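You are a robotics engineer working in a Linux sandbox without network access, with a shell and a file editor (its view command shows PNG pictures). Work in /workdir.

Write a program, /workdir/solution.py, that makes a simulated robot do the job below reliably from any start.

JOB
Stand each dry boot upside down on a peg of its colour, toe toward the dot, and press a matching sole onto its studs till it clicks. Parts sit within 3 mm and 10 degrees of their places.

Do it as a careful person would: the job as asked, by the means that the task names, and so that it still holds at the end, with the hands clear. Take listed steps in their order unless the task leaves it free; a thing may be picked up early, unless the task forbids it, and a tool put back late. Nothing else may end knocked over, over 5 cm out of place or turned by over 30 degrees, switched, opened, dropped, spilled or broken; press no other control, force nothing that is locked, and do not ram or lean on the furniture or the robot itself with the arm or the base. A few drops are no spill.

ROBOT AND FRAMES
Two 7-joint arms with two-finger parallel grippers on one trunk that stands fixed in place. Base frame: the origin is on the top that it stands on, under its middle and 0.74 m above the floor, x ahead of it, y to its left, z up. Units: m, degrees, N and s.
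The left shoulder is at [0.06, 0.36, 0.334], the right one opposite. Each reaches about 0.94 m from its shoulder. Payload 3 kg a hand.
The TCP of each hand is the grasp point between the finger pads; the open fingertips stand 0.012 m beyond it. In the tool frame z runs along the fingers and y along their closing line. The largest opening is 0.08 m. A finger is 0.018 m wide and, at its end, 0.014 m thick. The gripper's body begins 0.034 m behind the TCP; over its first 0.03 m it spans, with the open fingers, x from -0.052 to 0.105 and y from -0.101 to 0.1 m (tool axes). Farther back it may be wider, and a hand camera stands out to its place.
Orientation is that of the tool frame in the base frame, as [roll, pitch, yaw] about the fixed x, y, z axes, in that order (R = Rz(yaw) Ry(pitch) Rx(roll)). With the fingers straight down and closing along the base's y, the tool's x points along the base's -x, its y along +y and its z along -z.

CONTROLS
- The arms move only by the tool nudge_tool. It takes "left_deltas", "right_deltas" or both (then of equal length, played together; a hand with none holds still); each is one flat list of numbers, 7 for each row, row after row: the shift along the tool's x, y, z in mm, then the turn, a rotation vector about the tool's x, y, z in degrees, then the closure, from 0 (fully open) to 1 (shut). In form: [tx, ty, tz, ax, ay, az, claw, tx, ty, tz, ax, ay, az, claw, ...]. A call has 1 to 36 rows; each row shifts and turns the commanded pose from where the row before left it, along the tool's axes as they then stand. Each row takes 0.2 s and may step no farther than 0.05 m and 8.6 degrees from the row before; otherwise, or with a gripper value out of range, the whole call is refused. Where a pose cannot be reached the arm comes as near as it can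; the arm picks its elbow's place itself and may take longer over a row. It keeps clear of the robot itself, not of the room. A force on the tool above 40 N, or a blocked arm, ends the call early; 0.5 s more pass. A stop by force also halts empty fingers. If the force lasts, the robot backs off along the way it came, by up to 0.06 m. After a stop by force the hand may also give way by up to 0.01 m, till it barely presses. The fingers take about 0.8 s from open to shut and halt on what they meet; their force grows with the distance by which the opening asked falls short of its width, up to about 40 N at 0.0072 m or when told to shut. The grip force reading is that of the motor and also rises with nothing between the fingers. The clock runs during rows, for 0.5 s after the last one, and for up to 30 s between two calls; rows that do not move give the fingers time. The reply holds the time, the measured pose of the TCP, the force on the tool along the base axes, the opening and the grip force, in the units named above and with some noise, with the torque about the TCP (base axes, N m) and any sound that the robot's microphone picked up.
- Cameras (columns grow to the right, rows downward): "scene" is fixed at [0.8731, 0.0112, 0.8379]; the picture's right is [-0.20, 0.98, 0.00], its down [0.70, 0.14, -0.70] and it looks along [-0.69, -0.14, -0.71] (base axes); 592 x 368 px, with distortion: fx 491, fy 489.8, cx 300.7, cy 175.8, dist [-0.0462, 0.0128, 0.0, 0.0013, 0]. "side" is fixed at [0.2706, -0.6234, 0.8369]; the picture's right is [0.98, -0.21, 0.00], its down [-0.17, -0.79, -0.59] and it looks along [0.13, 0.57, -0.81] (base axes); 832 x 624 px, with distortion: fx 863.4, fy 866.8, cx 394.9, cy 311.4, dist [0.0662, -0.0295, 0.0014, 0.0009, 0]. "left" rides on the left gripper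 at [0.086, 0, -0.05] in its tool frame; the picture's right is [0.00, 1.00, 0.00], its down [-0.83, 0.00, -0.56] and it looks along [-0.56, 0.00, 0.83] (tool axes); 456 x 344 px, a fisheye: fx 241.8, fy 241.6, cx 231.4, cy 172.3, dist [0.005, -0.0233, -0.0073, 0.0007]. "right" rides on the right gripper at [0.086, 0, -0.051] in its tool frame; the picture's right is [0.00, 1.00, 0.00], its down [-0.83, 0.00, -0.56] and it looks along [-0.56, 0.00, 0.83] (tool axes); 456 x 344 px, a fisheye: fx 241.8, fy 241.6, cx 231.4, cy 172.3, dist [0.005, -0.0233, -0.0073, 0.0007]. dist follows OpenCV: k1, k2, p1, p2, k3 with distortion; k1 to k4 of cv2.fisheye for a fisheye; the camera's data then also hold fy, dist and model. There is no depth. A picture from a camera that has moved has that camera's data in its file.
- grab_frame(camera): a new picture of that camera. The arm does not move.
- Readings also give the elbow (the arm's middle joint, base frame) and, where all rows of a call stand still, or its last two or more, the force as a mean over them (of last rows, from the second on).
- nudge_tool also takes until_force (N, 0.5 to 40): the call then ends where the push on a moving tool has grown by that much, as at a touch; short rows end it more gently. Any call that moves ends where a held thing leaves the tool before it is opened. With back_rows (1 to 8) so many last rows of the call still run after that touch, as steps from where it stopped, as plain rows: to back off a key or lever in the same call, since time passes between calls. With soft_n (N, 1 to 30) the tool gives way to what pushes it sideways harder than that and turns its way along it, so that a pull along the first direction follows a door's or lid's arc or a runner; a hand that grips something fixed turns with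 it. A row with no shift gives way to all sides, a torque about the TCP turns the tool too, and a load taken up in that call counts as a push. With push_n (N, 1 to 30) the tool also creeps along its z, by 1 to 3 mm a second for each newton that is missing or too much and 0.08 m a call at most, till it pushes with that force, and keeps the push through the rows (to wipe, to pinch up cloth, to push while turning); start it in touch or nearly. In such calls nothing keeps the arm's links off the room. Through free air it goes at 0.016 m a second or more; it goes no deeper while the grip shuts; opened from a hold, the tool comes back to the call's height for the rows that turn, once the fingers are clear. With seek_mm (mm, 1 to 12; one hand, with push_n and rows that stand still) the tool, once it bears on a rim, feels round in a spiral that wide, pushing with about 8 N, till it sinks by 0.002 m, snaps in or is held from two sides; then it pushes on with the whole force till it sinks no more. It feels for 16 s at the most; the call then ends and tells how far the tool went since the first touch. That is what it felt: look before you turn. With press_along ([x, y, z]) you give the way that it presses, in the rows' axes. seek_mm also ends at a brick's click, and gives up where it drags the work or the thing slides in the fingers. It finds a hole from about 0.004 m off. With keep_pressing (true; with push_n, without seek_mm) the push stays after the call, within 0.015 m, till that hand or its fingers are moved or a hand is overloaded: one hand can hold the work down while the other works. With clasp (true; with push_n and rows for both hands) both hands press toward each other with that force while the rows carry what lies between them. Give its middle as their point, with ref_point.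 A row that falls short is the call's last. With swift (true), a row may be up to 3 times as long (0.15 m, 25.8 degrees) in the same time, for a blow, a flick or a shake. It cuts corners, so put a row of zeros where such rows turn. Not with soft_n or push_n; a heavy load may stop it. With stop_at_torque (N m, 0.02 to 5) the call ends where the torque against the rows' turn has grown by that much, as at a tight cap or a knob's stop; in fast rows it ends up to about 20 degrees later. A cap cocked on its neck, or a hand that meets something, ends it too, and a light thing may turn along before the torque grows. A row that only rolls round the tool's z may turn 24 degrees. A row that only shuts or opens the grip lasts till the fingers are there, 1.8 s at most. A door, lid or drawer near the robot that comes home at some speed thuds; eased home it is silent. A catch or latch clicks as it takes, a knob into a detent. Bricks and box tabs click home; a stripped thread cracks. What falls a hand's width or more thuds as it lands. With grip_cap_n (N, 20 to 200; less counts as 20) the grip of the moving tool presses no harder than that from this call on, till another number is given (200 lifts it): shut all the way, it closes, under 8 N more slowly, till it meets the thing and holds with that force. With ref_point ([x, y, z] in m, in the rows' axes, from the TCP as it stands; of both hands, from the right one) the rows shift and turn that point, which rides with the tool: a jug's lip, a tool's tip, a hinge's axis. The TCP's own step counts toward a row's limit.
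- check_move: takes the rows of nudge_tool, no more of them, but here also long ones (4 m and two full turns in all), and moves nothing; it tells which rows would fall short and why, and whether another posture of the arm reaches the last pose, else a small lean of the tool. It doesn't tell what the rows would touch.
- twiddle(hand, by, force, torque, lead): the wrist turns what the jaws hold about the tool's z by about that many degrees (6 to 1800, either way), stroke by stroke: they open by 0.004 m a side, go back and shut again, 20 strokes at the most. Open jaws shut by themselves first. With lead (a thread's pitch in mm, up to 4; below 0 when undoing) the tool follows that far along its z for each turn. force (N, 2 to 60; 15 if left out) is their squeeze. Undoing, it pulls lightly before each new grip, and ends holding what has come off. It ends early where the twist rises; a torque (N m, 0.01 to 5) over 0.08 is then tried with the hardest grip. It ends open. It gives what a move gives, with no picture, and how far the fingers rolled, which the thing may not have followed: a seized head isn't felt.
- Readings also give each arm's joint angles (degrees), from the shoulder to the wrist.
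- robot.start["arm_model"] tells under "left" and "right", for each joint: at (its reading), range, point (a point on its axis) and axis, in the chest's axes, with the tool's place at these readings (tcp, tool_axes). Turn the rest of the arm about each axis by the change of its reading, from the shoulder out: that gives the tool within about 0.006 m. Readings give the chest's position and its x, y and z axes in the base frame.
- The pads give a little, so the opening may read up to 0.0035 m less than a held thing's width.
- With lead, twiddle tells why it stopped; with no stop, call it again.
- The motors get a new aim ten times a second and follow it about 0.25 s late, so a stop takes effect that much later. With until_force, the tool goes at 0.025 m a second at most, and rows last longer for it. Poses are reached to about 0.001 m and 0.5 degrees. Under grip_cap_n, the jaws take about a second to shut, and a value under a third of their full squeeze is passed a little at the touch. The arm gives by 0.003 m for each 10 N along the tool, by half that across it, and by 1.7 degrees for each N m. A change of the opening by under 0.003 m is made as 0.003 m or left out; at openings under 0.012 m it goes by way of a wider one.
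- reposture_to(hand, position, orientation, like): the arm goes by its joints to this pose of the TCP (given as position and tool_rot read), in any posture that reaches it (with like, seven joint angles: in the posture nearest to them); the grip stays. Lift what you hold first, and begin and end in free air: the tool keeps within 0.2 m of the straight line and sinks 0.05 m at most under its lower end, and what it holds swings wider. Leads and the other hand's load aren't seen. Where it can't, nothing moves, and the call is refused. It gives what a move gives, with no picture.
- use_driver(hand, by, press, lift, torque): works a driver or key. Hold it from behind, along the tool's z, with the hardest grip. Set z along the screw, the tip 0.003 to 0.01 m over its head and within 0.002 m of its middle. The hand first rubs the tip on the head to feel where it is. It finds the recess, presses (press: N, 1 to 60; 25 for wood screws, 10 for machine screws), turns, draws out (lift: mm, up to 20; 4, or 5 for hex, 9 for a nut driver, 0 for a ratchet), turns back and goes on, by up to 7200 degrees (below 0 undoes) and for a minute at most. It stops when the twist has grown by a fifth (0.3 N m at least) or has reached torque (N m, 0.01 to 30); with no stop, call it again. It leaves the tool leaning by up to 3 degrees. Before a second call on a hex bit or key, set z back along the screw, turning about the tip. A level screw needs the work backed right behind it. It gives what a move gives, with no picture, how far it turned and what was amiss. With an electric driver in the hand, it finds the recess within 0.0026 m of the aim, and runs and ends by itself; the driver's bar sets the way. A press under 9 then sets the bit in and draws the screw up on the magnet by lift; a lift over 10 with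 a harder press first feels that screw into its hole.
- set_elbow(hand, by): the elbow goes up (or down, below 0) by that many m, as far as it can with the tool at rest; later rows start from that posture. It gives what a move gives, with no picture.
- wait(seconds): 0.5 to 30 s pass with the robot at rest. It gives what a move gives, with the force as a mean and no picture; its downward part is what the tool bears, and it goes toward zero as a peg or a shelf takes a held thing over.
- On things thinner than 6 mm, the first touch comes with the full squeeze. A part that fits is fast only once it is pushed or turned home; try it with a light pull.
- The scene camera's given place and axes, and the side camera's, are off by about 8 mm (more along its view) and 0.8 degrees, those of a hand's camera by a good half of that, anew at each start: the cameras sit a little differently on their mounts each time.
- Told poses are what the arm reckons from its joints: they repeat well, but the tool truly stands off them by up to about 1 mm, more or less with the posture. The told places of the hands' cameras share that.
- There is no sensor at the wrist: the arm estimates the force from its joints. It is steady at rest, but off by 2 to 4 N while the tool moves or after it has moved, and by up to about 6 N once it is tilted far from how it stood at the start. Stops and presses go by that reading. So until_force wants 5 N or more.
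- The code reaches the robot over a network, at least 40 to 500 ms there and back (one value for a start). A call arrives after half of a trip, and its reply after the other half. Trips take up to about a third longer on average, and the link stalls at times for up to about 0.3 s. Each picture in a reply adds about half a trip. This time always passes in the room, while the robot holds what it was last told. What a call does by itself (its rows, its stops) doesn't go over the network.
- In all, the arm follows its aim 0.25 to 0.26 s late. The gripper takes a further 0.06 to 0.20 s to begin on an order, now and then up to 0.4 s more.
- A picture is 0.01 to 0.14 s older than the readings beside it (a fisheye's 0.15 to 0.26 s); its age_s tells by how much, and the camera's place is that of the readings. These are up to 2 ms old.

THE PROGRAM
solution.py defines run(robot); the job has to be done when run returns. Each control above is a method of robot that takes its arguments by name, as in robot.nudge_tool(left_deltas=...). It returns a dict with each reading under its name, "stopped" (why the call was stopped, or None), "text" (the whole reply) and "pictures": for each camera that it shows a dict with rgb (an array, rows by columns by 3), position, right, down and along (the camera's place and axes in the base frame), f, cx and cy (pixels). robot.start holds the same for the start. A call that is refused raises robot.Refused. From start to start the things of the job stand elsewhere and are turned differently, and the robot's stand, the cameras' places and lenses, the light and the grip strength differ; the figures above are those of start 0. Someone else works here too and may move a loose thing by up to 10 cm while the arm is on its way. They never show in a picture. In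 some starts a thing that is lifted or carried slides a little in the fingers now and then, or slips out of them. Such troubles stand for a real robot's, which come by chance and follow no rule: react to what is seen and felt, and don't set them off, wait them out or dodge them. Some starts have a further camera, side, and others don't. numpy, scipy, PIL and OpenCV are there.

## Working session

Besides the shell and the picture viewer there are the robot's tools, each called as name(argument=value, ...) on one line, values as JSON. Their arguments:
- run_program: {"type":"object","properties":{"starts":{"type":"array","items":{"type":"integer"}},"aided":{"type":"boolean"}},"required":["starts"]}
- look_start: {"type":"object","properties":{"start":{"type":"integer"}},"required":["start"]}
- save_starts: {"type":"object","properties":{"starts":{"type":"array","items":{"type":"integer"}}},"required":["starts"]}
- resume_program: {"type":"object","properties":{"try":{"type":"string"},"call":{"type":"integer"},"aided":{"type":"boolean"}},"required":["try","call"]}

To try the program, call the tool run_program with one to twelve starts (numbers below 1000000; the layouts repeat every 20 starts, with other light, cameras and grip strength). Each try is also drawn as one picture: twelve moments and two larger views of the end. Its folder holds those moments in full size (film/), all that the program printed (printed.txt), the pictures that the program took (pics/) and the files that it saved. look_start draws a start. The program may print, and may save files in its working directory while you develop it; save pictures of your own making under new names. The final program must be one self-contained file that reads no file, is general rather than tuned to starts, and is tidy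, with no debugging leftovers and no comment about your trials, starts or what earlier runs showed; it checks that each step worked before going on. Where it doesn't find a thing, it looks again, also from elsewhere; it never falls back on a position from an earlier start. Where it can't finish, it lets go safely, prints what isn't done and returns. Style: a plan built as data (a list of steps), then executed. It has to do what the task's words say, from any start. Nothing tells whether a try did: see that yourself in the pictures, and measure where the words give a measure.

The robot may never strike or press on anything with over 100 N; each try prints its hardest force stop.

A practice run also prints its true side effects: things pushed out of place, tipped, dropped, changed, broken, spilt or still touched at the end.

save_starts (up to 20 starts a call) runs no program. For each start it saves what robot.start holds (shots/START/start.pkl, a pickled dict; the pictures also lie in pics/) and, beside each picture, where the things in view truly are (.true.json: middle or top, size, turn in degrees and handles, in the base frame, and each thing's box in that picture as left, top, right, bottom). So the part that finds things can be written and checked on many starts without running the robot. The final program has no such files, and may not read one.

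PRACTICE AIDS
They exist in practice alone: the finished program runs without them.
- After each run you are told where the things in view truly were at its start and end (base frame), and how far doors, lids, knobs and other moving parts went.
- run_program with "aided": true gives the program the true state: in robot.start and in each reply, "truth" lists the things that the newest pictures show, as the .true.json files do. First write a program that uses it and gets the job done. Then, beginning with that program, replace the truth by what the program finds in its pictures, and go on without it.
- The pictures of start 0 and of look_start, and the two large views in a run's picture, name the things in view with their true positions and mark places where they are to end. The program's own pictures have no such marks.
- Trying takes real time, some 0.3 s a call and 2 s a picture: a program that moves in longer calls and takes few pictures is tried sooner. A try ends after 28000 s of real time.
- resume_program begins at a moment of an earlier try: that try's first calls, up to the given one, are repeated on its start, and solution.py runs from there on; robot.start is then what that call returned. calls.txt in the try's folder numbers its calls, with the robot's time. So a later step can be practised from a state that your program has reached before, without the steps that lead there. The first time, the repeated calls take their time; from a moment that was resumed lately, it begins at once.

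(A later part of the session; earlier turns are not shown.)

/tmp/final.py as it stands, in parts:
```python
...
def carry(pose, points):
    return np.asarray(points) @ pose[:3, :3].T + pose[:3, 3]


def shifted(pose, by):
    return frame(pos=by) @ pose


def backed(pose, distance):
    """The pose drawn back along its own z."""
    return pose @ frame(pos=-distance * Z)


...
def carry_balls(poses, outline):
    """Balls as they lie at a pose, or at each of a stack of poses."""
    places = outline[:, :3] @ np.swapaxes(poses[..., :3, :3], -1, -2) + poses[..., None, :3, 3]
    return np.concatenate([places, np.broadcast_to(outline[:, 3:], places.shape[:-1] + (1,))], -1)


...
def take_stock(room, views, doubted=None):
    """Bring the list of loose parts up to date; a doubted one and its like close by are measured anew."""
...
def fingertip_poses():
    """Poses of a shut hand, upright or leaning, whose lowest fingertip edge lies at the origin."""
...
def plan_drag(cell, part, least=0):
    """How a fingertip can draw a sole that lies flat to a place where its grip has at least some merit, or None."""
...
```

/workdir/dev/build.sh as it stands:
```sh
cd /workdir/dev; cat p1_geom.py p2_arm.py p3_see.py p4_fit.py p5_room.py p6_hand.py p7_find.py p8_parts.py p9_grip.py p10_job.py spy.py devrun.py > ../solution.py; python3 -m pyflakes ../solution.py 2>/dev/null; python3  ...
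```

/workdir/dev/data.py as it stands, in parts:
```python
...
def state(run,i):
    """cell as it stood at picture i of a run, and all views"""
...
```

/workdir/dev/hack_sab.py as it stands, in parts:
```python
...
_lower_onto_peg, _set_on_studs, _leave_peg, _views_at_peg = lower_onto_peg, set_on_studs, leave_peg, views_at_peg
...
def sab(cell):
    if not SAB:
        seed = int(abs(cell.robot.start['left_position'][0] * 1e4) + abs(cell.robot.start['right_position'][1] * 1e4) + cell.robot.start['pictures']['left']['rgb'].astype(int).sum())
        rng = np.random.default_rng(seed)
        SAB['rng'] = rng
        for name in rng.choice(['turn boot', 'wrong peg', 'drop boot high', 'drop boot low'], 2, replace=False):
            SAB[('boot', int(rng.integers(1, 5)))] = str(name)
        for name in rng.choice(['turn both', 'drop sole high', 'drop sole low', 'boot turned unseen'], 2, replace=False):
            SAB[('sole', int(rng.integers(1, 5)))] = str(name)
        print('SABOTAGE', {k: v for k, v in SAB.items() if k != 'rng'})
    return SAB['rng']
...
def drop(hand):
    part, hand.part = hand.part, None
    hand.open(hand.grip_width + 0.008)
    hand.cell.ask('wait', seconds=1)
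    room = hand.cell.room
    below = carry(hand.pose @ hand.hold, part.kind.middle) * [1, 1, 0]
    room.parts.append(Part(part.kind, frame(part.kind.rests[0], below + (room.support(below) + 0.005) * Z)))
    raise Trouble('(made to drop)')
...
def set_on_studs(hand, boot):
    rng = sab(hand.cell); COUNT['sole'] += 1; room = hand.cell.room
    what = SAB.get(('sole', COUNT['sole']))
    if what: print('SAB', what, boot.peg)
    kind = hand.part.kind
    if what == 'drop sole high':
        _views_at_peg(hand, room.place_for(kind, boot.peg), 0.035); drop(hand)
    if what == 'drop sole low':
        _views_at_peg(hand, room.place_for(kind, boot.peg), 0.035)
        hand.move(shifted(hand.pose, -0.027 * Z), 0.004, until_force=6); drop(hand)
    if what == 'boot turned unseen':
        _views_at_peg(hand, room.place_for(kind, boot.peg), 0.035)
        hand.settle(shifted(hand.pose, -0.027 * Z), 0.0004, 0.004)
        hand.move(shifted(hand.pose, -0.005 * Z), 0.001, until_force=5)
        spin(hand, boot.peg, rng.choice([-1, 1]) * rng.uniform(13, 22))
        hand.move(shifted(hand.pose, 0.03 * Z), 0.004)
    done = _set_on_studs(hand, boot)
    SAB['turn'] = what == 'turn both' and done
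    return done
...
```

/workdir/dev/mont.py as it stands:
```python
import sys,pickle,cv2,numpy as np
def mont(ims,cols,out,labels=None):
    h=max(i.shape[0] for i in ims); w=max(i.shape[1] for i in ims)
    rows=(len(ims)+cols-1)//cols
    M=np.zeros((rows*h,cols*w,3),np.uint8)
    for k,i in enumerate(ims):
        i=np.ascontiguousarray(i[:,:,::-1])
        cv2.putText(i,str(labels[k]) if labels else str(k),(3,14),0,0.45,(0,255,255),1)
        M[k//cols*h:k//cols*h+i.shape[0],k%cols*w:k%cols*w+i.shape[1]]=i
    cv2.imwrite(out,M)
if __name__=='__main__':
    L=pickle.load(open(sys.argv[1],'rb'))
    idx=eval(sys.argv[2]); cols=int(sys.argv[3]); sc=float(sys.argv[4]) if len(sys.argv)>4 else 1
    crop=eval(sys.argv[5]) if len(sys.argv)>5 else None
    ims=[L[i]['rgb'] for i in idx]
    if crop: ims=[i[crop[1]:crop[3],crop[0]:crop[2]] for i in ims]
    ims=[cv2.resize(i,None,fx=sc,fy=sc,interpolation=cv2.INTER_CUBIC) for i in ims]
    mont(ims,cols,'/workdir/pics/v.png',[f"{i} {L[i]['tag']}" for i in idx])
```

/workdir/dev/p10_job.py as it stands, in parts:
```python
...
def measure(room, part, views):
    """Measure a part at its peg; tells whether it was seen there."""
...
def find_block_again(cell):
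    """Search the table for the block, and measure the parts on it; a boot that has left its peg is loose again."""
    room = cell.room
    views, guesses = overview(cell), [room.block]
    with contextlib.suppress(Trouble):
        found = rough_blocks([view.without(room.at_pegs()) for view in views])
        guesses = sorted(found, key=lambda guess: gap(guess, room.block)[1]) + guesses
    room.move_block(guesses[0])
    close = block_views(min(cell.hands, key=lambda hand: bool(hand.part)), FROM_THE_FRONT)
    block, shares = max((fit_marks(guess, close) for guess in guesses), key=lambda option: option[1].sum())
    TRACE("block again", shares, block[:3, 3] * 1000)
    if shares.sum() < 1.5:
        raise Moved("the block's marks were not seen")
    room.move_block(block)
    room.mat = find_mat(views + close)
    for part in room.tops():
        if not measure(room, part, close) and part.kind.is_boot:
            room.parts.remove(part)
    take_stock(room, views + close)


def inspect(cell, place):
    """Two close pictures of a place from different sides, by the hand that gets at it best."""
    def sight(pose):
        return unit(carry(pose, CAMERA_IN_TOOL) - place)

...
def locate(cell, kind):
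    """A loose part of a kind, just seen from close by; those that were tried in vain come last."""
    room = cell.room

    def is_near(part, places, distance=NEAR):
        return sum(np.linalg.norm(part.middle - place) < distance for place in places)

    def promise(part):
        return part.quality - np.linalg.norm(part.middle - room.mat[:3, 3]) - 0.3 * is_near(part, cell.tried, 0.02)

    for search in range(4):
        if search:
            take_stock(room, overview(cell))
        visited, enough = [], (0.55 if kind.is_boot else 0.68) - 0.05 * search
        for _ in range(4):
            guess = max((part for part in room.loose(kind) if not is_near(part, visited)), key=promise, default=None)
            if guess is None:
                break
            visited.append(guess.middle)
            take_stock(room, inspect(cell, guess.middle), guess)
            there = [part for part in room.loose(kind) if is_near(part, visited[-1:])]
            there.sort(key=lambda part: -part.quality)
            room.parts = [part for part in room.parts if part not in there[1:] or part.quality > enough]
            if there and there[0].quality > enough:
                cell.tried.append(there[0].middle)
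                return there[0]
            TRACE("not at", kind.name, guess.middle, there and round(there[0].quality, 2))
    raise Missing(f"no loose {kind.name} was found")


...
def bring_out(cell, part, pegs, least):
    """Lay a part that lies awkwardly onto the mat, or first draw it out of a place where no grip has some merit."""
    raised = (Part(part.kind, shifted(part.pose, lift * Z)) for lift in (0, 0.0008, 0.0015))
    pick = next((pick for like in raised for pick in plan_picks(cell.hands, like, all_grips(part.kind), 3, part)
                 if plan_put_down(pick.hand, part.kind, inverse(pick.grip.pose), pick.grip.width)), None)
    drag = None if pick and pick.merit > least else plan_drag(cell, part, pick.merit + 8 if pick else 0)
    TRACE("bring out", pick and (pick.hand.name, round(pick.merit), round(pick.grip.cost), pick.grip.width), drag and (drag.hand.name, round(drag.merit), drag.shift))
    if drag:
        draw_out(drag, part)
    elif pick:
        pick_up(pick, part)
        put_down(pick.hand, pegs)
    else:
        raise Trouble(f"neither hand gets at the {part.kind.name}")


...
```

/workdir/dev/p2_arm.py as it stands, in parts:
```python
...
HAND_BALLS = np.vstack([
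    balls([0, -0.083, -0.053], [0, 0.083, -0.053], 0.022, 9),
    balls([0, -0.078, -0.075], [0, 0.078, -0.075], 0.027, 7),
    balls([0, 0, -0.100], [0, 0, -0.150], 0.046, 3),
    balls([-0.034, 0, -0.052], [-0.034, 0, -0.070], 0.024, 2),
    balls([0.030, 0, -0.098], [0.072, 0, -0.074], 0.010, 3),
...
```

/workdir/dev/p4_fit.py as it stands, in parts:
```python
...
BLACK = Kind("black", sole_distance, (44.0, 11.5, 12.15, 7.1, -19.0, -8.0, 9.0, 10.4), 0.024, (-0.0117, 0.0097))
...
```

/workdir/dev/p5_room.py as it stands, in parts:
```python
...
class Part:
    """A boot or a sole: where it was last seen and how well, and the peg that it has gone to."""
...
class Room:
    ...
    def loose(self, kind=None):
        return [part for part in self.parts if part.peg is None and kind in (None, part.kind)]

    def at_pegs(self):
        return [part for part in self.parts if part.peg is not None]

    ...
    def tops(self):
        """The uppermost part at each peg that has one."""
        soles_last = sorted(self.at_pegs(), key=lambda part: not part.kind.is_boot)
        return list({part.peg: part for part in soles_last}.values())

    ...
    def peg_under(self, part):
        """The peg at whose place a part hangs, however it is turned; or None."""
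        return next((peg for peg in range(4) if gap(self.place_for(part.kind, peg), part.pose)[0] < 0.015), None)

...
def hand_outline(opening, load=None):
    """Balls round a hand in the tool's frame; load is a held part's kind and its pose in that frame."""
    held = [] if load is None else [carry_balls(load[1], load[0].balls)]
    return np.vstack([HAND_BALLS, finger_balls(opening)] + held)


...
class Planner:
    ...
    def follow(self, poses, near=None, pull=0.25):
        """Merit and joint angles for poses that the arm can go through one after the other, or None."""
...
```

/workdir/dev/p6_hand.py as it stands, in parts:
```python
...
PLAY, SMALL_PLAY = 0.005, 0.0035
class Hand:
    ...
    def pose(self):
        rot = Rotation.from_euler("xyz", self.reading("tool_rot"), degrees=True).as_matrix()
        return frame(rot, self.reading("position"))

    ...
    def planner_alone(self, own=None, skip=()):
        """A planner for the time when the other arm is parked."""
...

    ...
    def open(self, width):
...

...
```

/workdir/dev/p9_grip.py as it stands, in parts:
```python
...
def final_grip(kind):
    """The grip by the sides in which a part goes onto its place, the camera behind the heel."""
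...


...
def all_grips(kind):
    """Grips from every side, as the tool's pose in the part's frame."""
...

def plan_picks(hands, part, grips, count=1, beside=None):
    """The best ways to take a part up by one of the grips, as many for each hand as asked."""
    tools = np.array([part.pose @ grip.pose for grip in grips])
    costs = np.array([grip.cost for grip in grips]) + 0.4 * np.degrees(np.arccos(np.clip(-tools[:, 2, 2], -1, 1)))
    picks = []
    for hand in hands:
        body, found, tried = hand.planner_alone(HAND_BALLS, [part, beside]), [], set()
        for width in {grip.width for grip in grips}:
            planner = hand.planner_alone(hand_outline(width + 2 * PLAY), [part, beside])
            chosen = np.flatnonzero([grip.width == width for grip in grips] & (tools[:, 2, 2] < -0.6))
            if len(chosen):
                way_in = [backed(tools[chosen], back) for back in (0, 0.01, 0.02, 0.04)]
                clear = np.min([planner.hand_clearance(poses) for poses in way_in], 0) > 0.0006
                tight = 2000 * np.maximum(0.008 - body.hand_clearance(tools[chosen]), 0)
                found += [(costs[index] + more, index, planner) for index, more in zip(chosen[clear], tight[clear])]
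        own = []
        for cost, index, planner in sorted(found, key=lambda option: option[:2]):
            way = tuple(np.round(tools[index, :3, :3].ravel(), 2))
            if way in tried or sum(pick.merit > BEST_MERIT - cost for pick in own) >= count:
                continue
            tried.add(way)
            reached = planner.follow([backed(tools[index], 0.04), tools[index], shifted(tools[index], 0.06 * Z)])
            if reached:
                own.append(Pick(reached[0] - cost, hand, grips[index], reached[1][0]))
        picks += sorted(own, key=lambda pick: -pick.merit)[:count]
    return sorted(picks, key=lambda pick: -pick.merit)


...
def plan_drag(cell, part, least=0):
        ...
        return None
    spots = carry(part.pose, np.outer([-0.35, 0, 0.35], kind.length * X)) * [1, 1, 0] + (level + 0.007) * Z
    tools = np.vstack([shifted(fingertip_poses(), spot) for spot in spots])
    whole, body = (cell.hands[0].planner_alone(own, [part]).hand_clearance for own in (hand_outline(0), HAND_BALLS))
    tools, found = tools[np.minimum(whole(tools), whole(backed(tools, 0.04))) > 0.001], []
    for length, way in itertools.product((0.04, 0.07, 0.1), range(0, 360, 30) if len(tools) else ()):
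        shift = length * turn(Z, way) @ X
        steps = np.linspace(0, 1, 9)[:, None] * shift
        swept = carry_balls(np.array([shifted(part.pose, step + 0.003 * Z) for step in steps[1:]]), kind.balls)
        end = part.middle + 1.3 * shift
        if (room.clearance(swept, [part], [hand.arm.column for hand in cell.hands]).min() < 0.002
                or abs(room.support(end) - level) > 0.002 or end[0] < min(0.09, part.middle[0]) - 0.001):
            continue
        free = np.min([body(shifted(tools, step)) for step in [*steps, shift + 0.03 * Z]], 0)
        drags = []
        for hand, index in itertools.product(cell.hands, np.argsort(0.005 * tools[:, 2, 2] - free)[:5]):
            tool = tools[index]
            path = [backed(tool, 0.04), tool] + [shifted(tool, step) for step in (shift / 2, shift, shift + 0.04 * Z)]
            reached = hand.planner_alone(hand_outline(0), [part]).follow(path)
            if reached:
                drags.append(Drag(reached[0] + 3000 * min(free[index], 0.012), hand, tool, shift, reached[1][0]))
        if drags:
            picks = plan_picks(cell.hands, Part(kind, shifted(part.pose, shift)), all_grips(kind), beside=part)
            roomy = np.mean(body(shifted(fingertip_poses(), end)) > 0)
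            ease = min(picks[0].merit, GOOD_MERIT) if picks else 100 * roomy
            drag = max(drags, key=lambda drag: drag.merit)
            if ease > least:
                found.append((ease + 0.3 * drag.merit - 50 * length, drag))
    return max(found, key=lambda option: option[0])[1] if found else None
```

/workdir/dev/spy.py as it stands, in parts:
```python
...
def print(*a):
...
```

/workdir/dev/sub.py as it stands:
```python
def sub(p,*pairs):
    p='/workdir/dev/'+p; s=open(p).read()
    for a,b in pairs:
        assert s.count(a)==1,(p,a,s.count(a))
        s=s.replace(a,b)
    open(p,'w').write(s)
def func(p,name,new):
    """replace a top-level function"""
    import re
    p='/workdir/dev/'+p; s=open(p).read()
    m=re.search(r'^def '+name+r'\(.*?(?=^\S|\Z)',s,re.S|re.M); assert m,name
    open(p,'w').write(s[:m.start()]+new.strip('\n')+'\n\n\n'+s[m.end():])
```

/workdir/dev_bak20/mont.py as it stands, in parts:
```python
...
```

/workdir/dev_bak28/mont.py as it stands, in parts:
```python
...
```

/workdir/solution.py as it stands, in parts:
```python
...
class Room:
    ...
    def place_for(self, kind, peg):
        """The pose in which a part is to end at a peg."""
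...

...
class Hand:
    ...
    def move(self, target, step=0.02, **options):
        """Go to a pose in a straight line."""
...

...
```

View /tmp/a.png

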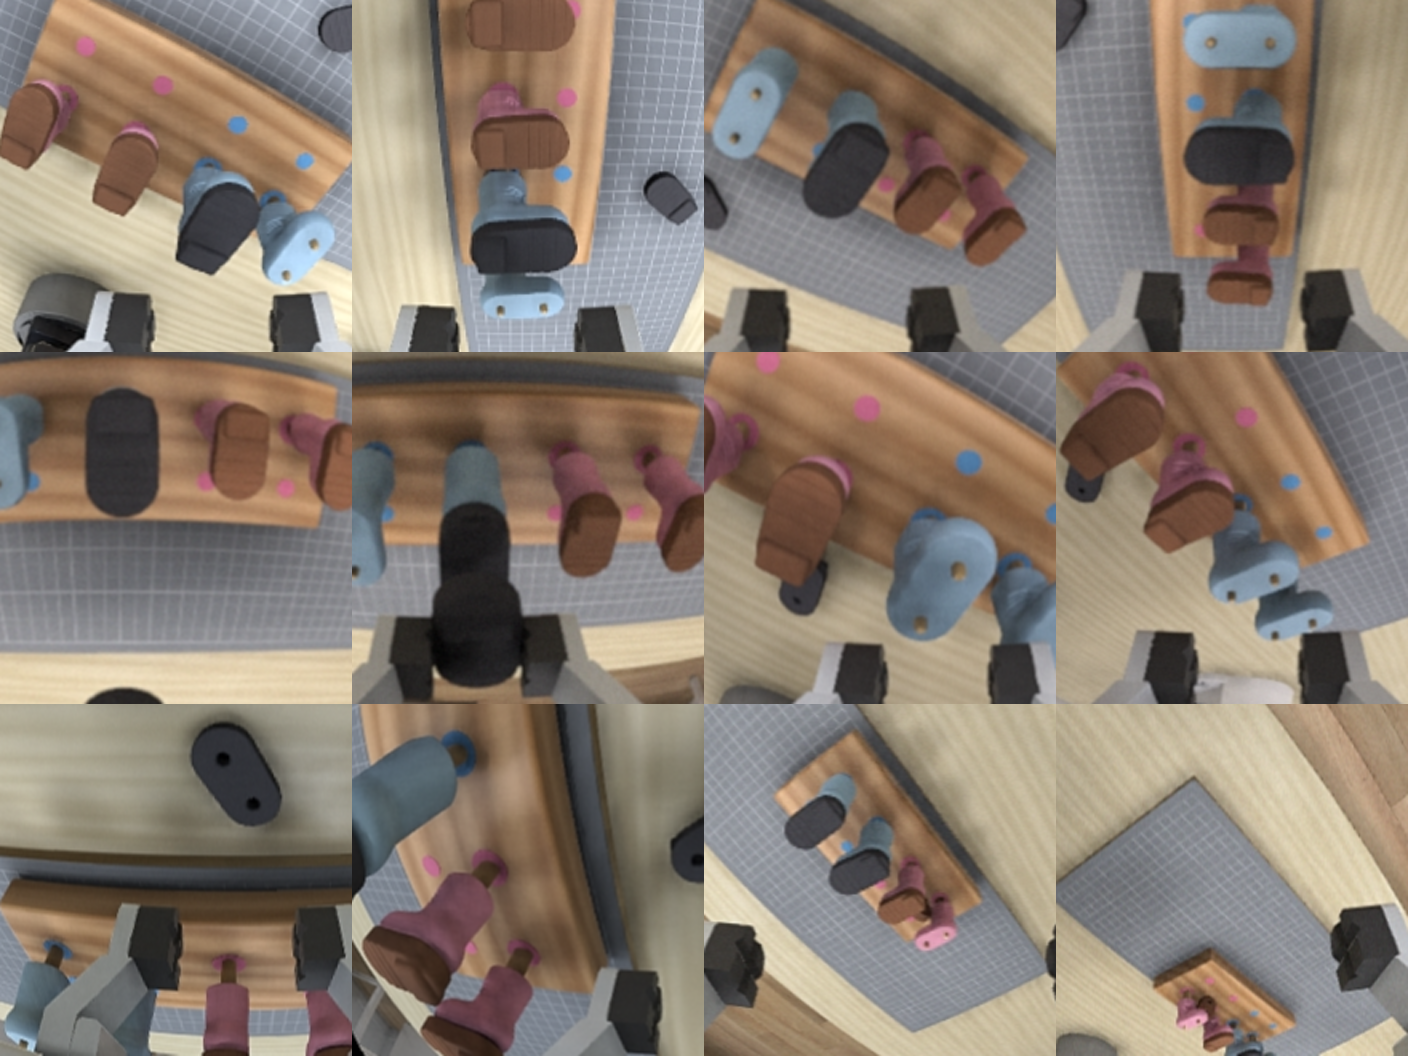

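```bash
cd /workdir; cat > dev/t65.py <<'EOF'
import sys
exec(open('/workdir/dev/data.py').read())
cell,V=state('043_start348',139); room=cell.room
for p in room.parts: print(p.kind.name,p.peg,p.middle,round(p.quality,2))
part=[p for p in room.loose(BLACK)][0]; kind=part.kind
level=0
spots = carry(part.pose, np.outer([-0.35, 0, 0.35], kind.length * X)) * [1, 1, 0] + (level + 0.007) * Z
tools = np.vstack([shifted(fingertip_poses(), spot) for spot in spots])
whole, body = (cell.hands[0].planner_alone(own, [part]).hand_clearance for own in (hand_outline(0), HAND_BALLS))
c=np.minimum(whole(tools), whole(backed(tools, 0.04)))
print('clear tools',(c>0.001).sum(),np.sort(c)[::-1][:5]*1000)
b=body(tools)
for i in np.argsort(-b)[:8]:
    print(round(b[i]*1000,1),round(c[i]*1000,1),tools[i][:3,2],tools[i][:3,0],[bool(h.planner_alone(hand_outline(0),[part]).follow([backed(tools[i],0.04),tools[i]])) for h in cell.hands])
t=time.time(); print(plan_drag(cell,part,0),time.time()-t)
EOF
python3 dev/t65.py; for r in 372 342; do sed -n '/SAB drop sole low/,$p' runs/043_start$r/trace.txt | grep -v "in place\|marks" | cut -c1-150 | head -${r:2:1}5 | head -14; done; grep -n "bring out" -B1 -A6 runs/043_start342/trace.txt | tail -22 | cut -c1-150
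```

```text
pink boot 2 [0.2682 0.022  0.0699] 0.83
pink boot 3 [0.2682 0.0659 0.0694] 0.83
blue boot 1 [ 0.2696 -0.0226  0.0745] 0.77
blue boot 0 [ 0.2691 -0.0659  0.0755] 0.76
brown sole 2 [0.271  0.0216 0.0878] 0.93
brown sole None [0.2729 0.0654 0.0884] 0.78
black sole 1 [ 0.2741 -0.0218  0.0958] 0.93
black sole None [0.1803 0.0278 0.0063] 0.93
clear tools 274 [7. 7. 7. 7. 7.]
26.9 7.0 [ 0.1392 -0.     -0.9903] [-0.8576  0.5    -0.1205] [True, True]
24.8 7.0 [ 0.2756 -0.     -0.9613] [-0.8325  0.5    -0.2387] [True, True]
23.9 7.0 [ 0.2876 -0.2876 -0.9135] [-0.8843  0.2866 -0.3686] [True, False]
23.6 6.8 [ 0.1949  0.1949 -0.9613] [-0.8589  0.5071 -0.0713] [True, True]
23.5 7.0 [ 0.2756 -0.     -0.9613] [-0.9033  0.342  -0.259 ] [True, True]
22.1 7.0 [ 0.4067 -0.     -0.9135] [-0.8585  0.342  -0.3822] [True, True]
21.9 6.9 [ 0.0984  0.0984 -0.9903] [-0.8642  0.5018 -0.036 ] [True, True]
21.9 6.8 [ 0.      0.1392 -0.9903] [-0.866   0.4951  0.0696] [True, True]
None 1.5161077976226807
SAB drop sole low 3
  697 103 hold left brown sole 0.93 [ 0.22  0.03  0.12 -0.1   0.12 -0.05]
press a sole onto pink boot 2: (made to drop)
  716 105 not at brown sole [0.27  0.065 0.043] []
  725 107 plan brown sole 0.81 [0.273 0.065 0.088] [-0.025 -0.019  1.   ] None
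  725 107 bring out None None
press a sole onto pink boot 2: neither hand gets at the brown sole
  737 109 plan brown sole 0.69 [0.272 0.065 0.087] [-0.058  0.009  0.998] None
  737 109 bring out None None
press a sole onto pink boot 2: neither hand gets at the brown sole
  751 111 plan brown sole 0.79 [0.272 0.065 0.087] [-0.071  0.004  0.997] None
  751 111 bring out None None
press a sole onto pink boot 2: neither hand gets at the brown sole
  765 113 plan brown sole 0.77 [0.272 0.065 0.088] [-0.067 -0.002  0.998] None
SAB drop sole low 2
  856 111 hold right brown sole 0.91 [ 0.27 -0.14 -0.1  -0.08 -0.36  0.23]
press a sole onto pink boot 1: (made to drop)
  872 113 not at brown sole [0.22  0.022 0.044] []
  883 115 plan brown sole 0.95 [ 0.425 -0.187  0.004] [0. 0. 1.] ('right', 265, 0, (False, 3))
  892 117 pick 2 0.91 0.94 0.82 [ 0.16  0.16  0.55 -0.    0.   -0.11]
  892 117 turned 0.58
  901 118 hold right brown sole 0.89 [ 0.25 -0.1   0.21  0.12 -0.44  0.42]
  908 120 hold right brown sole 0.92 [ 0.13 -0.13  0.26  0.08 -0.43  0.21]
  908 120 studs [-3.2  0. ] [14.7 -0.2]
  921 120 touch [-0.1  1.2  0.6] [-0.7, -1.9, 8.1]
  926 120 push 25 True [ 1.2  1.7 -2.7] [0.2, -4.0, 19.4]
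  943 124 plan brown sole 0.73 [0.223 0.023 0.088] [-0.075 -0.05   0.996] None
  943 124 bring out None None
122-  1054 136 pick 2 0.89 0.88 0.73 [ 0.51  0.3   0.26 -0.    0.01  0.35]
123-  1054 136 turned 0.54
124-  1062 137 hold left black sole 0.94 [ 0.22 -0.11  0.19  0.08  0.03 -0.02]
125-  1073 139 hold left black sole 0.93 [ 0.32 -0.05  0.19 -0.03  0.16  0.04]
--
133-  1106 143 plan black sole 0.91 [0.384 0.028 0.011] [-0.237  0.234  0.943] None
134:  1106 143 bring out ('right', 249, 7, 0.024) None
135-  1122 145 pick 2 0.8 0.94 0.53 [-0.48  0.07 -0.23 -0.77 -0.12  0.28]
136-  1122 145 turned 0.55
137-  1134 146 hold right black sole 0.92 [ 0.6  -0.09  0.28  0.   -0.09  0.24]
138-  1144 146 put down black sole [ 0.331 -0.071  0.023] [ 0.705 -0.004  0.504]
139-  1154 148 plan black sole 0.86 [ 0.331 -0.07   0.013] [0. 0. 1.] ('left', 261, 0, (False, 0))
140-  1169 149 pick 1 0.85 0.85 0.4 [-0.05 -0.2   0.24 -0.    0.01  0.05]
--
182-  1357 181 plan brown sole 0.7 [0.222 0.022 0.088] [-0.036 -0.013  0.999] None
183:  1357 181 bring out ('right', 264, 2, 0.02) None
184-  1370 183 pick 2 0.76 0.83 0.71 [ 0.8  1.1 -0.9  0.3  0.   2.1]
185-  1370 183 turned 0.59
186-  1380 184 hold right brown sole 0.89 [ 0.18  0.13 -0.42 -0.78  0.49  0.15]
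187-  1388 184 put down brown sole [0.331 0.07  0.022] [-0.42   0.021  0.127]
188-  1391 184 not at brown sole [0.241 0.066 0.015] []
189-  1403 186 plan brown sole 0.93 [0.33  0.07  0.013] [0. 0. 1.] ('left', 260, 0, (False, 2))
```

```bash
cd /workdir; sed -n '/SAB drop boot low/,$p' runs/043_start349/trace.txt | cut -c1-150 | head -34; echo; sed -n '/SAB drop sole high/,$p' runs/043_start344/trace.txt | cut -c1-170 | head -30; echo;  sed -n '/SAB drop sole high/,$p' runs/043_start351/trace.txt | cut -c1-170 | head -22
```

```text
SAB drop boot low 1
  505 75 hold right blue boot 0.69 [ 0.7 -0.   0.2 -0.4 -2.1 -0.1]
stand blue boot 1 on its peg: (made to drop)
  518 77 not at blue boot [ 0.274 -0.039  0.039] []
  532 79 plan blue boot 0.78 [ 0.271 -0.207  0.022] [0.043 0.998 0.048] ('right', 250, 0, (True, 1))
  543 80 pick 1 0.81 0.82 0.94 [-0.42 -0.21  0.15  0.69 -0.06 -0.69]
  543 80 turned 0
  553 81 hold right blue boot 0.76 [-0.38 -0.7  -0.07  0.32  0.66 -0.37]
  558 82 hold right blue boot 0.77 [-0.34 -0.68 -0.07 -0.28  0.58 -0.24]
  567 84 meet 2 0.55 [-1.8 -0.9 -1.5 -0.2 -0.1  0.5] [0.375 0.    0.15 ]
  577 85 hold left blue boot 0.79 [ 0.7  0.   0.6 -1.2 -1.6 -0.1]
  590 87 hold left blue boot 0.76 [ 0.31  0.03  0.62 -0.88 -1.    0.01]
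  590 87 marks [0.59 0.5  0.45 0.89 0.62 0.84 0.14 0.38] [-0.321  0.381  0.73 ] 0.2
  596 87 boot down [-0.589 -0.021  0.923] [-0.2, -0.2, 0.4]
  603 89 marks [0.54 0.   0.55 0.93 0.59 0.04 0.18 0.48] [ 0.157 -0.14  -0.002] 0.2
  603 89 in place blue boot 0.47 [ 0.7  1.2 -0.1  2.4 -2.8  1.2]
  706 107 not at blue boot [ 0.283 -0.046  0.048] []
stand blue boot 2 on its peg: no loose blue boot was found
  758 117 plan brown sole 0.91 [ 0.376 -0.026  0.013] [0. 0. 1.] ('right', 252, 0, (False, 3))
  770 118 pick 1 0.94 0.94 0.89 [ 0.19  0.37  0.03  0.    0.   -0.02]
  770 118 turned 0.6
  778 119 hold right brown sole 0.95 [ 0.62  0.05  0.4  -0.28 -0.57 -0.28]
  778 119 SLID 0.96 [ 0.97  0.08  0.1  -0.22 -0.78 -0.18]
SAB drop sole high 3
  788 121 hold right brown sole 0.91 [-0.41  0.03  0.23 -0.01  0.25  0.04]
press a sole onto pink boot 1: (made to drop)
  806 125 not at brown sole [0.27  0.066 0.044] 0.5
  819 127 not at brown sole [0.174 0.156 0.004] []
  836 129 plan brown sole 0.93 [0.179 0.206 0.004] [0. 0. 1.] ('right', 234, 0, (False, 3))
  849 130 pick 1 0.95 0.95 0.87 [ 0.38 -0.37  0.26 -0.    0.   -0.31]
  849 130 turned 0.61
  858 131 hold right brown sole 0.93 [ 0.41  0.13  0.37 -0.28 -0.63 -0.42]
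SAB drop sole low 3
  866 133 hold right brown sole 0.84 [ 0.19  0.13  0.56 -0.21 -0.69 -0.53]

SAB drop sole high 1
  964 135 hold right black sole 0.95 [-0.02 -0.12  0.02  0.39 -0.13  0.53]
press a sole onto blue boot 2: (made to drop)
  966 135 SET RIGHT brown sole 2 [('left', 250), ('right', 271)]
   @ 984.4 call 645 nudge_tool stopped in row 2 (right hand): the force on the tool changed by as much as was asked; the commanded pose now lies on the row's line, as far
  991 137 marks [0.25 0.36 0.   0.43 0.2  0.09 0.16 0.21] [ 0.257  0.301 -0.092] 0.2
  991 137 in place brown sole 0.82 [0.7 0.6 0.6 0.5 3.7 0.5]
  1000 139 not at black sole [0.221 0.028 0.044] []
  1011 141 plan black sole 0.77 [0.224 0.027 0.096] [-0.    0.03  1.  ] None
  1011 141 bring out ('right', 257, 9, 0.024) None
  1023 143 pick 2 0.84 0.9 0.77 [-0.5  0.2 -0.6  0.3  1.5 -0.2]
  1023 143 turned 0.57
   @ 1026.7 call 673 nudge_tool stopped in row 3 (right hand): the force on the tool changed by as much as was asked; the commanded pose now lies on the row's line, as fa
press a sole onto blue boot 2: the right hand met something on its way
  1035 145 plan black sole 0.84 [0.225 0.027 0.096] [-0.041 -0.041  0.998] None
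  1035 145 bring out ('right', 255, 9, 0.024) None
  1050 147 pick 2 0.9 0.94 0.75 [-0.2   0.02 -0.75  0.99  0.98  0.29]
  1050 147 turned 0.56
   @ 1054.0 call 689 nudge_tool stopped in row 4 (right hand): the force on the tool changed by as much as was asked; the commanded pose now lies on the row's line, as fa
press a sole onto blue boot 2: the right hand met something on its way
  1062 149 not at black sole [0.224 0.027 0.096] 0.65
  1083 151 not at black sole [ 0.18  -0.021  0.021] []
  1138 161 plan black sole 0.82 [0.225 0.027 0.097] [-0.035 -0.05   0.998] None
  1138 161 bring out ('left', 240, 19, 0.024) None
  1162 163 pick 2 0.88 0.9 0.71 [-0.4   0.47 -0.95  0.32  0.46  0.13]
  1162 163 turned 0.59
  1173 164 hold left black sole 0.8 [ 0.03 -0.13  0.08  0.42  0.31 -0.93]
  1181 164 put down black sole [0.326 0.012 0.025] [ 0.5 -0.7  1.5]
  1194 166 plan black sole 0.88 [0.329 0.014 0.013] [0. 0. 1.] ('right', 258, 0, (False, 1))
  1206 168 pick 2 0.74 0.84 0.46 [-0.11 -0.18  0.33  0.    0.01 -0.64]

SAB drop sole high 3
  992 134 hold right brown sole 0.9 [-0.07 -0.01 -0.07  0.35 -0.22  0.19]
press a sole onto pink boot 2: (made to drop)
  1004 136 not at brown sole [0.27  0.117 0.044] []
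  1020 138 plan brown sole 0.81 [0.272 0.117 0.088] [-0.043 -0.056  0.997] None
  1020 138 bring out None None
press a sole onto pink boot 2: neither hand gets at the brown sole
  1034 140 plan brown sole 0.74 [0.272 0.117 0.088] [-0.031  0.047  0.998] None
  1034 140 bring out None None
press a sole onto pink boot 2: neither hand gets at the brown sole
  1051 142 plan brown sole 0.71 [0.272 0.117 0.089] [0.005 0.012 1.   ] ('right', 267, 0, (False, 3))
  1072 144 pick 2 0.7 0.79 0.68 [-0.7  0.4 -0.7 -0.   0.   1.2]
  1072 144 turned 0.57
  1080 145 hold right brown sole 0.93 [-0.3 -0.  -0.6  0.   3.   0.2]
  1080 145 SLID 0.94 [-0.7 -0.  -0.2 -0.1  3.4  0.1]
  1086 147 hold right brown sole 0.92 [-0.01 -0.02 -0.02 -0.19  0.26 -0.04]
  1086 147 marks [0.   0.41 0.45 0.   0.36 0.32 0.38 0.21] [-0.193  0.148 -0.16 ] -0.3
  1086 147 in place pink boot 0.65 [ 1.  -0.5  0.4 -1.9 -2.8 -2.2]
  1086 147 studs [-3.  -0.1] [14.8 -0.1]
  1098 147 touch [-0.1  0.9  1.8] [-1.8, 0.7, 7.5]
  1105 147 push 30 True [ 0.9  1.  -1.4] [-2.1, -6.0, 23.8]
  1114 149 marks [0.   0.59 0.43 0.   0.34 0.3  0.34 0.16] [ 0.35   0.85  -0.013] -0.6
```

```bash
cd /workdir; cat > /tmp/e.py <<'EOF'
import sys; sys.path.insert(0,'/workdir/dev')
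from sub import *
sub('p9_grip.py',
("def plan_picks(hands, part, grips, count=1, beside=None):","def plan_picks(hands, part, grips, count=1, skip=()):"),
("hand.planner_alone(HAND_BALLS, [part, beside])","hand.planner_alone(HAND_BALLS, [part, *skip])"),
("hand.planner_alone(hand_outline(width + 2 * PLAY), [part, beside])","hand.planner_alone(hand_outline(width + 2 * PLAY), [part, *skip])"),
("all_grips(kind), beside=part)","all_grips(kind), skip=[part])"),
("""        swept = carry_balls(np.array([shifted(part.pose, step + 0.003 * Z) for step in steps[1:]]), kind.balls)
""","""        swept = carry_balls(np.array([shifted(part.pose, step) for step in steps[1:]]), kind.balls)
        swept[..., 2] = level + swept[..., 3] + 0.003
"""))
sub('p10_job.py',
("""    raised = (Part(part.kind, shifted(part.pose, lift * Z)) for lift in (0, 0.0008, 0.0015))
    pick = next((pick for like in raised for pick in plan_picks(cell.hands, like, all_grips(part.kind), 3, part)
""","""    beneath = [boot for boot in cell.room.at_pegs() if boot.peg == cell.room.peg_under(part)]
    grips = [final_grip(part.kind)] if beneath and part.pose[2, 2] > 0.98 else all_grips(part.kind)
    raised = (Part(part.kind, shifted(part.pose, lift * Z)) for lift in (0, 0.0008, 0.0015))
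    pick = next((pick for like in raised for pick in plan_picks(cell.hands, like, grips, 3, [part] + beneath)
"""),
("""        return part.quality - np.linalg.norm(part.middle - room.mat[:3, 3]) - 0.3 * is_near(part, cell.tried, 0.02)
""","""        return (part.quality + 0.5 * (room.peg_under(part) is not None)
                - np.linalg.norm(part.middle - room.mat[:3, 3]) - 0.3 * is_near(part, cell.tried, 0.02))
"""),
('''    """A loose part of a kind, just seen from close by; those that were tried in vain come last."""''',
 '''    """A loose part of a kind, just seen from close by; those at a peg come first, those tried in vain last."""'''),
("""    for part in room.tops():
        if not measure(room, part, close) and part.kind.is_boot:
            room.parts.remove(part)
    take_stock(room, views + close)
""","""    take_stock(room, views + close)
    covered = [room.peg_under(part) for part in room.loose() if not part.kind.is_boot]
    gone = [part for part in room.tops() if not measure(room, part, close) and part.kind.is_boot and part.peg not in covered]
    if gone:
        room.parts = [part for part in room.parts if part not in gone]
        take_stock(room, views + close)
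"""))
EOF
python3 /tmp/e.py; python3 dev/t65.py | tail -1; sed -n '/^def find_block_again/,/^def inspect/p' dev/p10_job.py
```

```text
       [ 0.    ,  0.    ,  0.    ,  1.    ]]), shift=array([-0.  , -0.04,  0.  ]), joints=array([  77.5325,   15.3166,   -3.4501,  147.4676,  -66.136 ,   24.3351, -193.    ])) 23.231237173080444
def find_block_again(cell):
    """Search the table for the block, and measure the parts on it; a boot that has left its peg is loose again."""
    room = cell.room
    views, guesses = overview(cell), [room.block]
    with contextlib.suppress(Trouble):
        found = rough_blocks([view.without(room.at_pegs()) for view in views])
        guesses = sorted(found, key=lambda guess: gap(guess, room.block)[1]) + guesses
    room.move_block(guesses[0])
    close = block_views(min(cell.hands, key=lambda hand: bool(hand.part)), FROM_THE_FRONT)
    block, shares = max((fit_marks(guess, close) for guess in guesses), key=lambda option: option[1].sum())
    TRACE("block again", shares, block[:3, 3] * 1000)
    if shares.sum() < 1.5:
        raise Moved("the block's marks were not seen")
    room.move_block(block)
    room.mat = find_mat(views + close)
    take_stock(room, views + close)
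    covered = [room.peg_under(part) for part in room.loose() if not part.kind.is_boot]
    gone = [part for part in room.tops() if not measure(room, part, close) and part.kind.is_boot and part.peg not in covered]
    if gone:
        room.parts = [part for part in room.parts if part not in gone]
        take_stock(room, views + close)


def inspect(cell, place):
```

```bash
cd /workdir; cat > /tmp/e.py <<'EOF'
import sys; sys.path.insert(0,'/workdir/dev')
from sub import *
sub('p10_job.py',
("""    gone = [part for part in room.tops() if not measure(room, part, close) and part.kind.is_boot and part.peg not in covered]
    if gone:
        room.parts = [part for part in room.parts if part not in gone]
        take_stock(room, views + close)
""","""    for part in room.tops():
        if not measure(room, part, close) and part.kind.is_boot and part.peg not in covered:
            room.parts.remove(part)
            take_stock(room, views + close)
"""))
s=open('/workdir/dev/hack_sab.py').read()
s=s.replace("rng.choice(['turn boot', 'wrong peg', 'drop boot high', 'drop boot low'], 2, replace=False)","rng.choice(['wrong peg', 'wrong peg', 'drop boot high', 'drop boot low'], 1, replace=False)")
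s=s.replace("SAB[('boot', int(rng.integers(1, 5)))] = str(name)","SAB[('boot', 1 if name == 'wrong peg' else int(rng.integers(1, 5)))] = str(name)")
s=s.replace("rng.choice(['turn both', 'drop sole high', 'drop sole low', 'boot turned unseen'], 2, replace=False)","rng.choice(['drop sole high', 'drop sole low', 'drop sole far'], 2, replace=False)")
s=s.replace("""    if what == 'drop sole low':""","""    if what == 'drop sole far':
        _views_at_peg(hand, room.place_for(kind, boot.peg), 0.035)
        hand.move(shifted(hand.pose, np.r_[rng.uniform(-0.03, 0.06), rng.uniform(-0.04, 0.04), 0.03])); drop(hand)
    if what == 'drop sole low':""")
open('/workdir/dev/hack_sab.py','w').write(s)
EOF
python3 /tmp/e.py; bash dev/build.sh; cat dev/hack_sab.py >> solution.py; python3 -m py_compile solution.py
```

```text
(no output)
```

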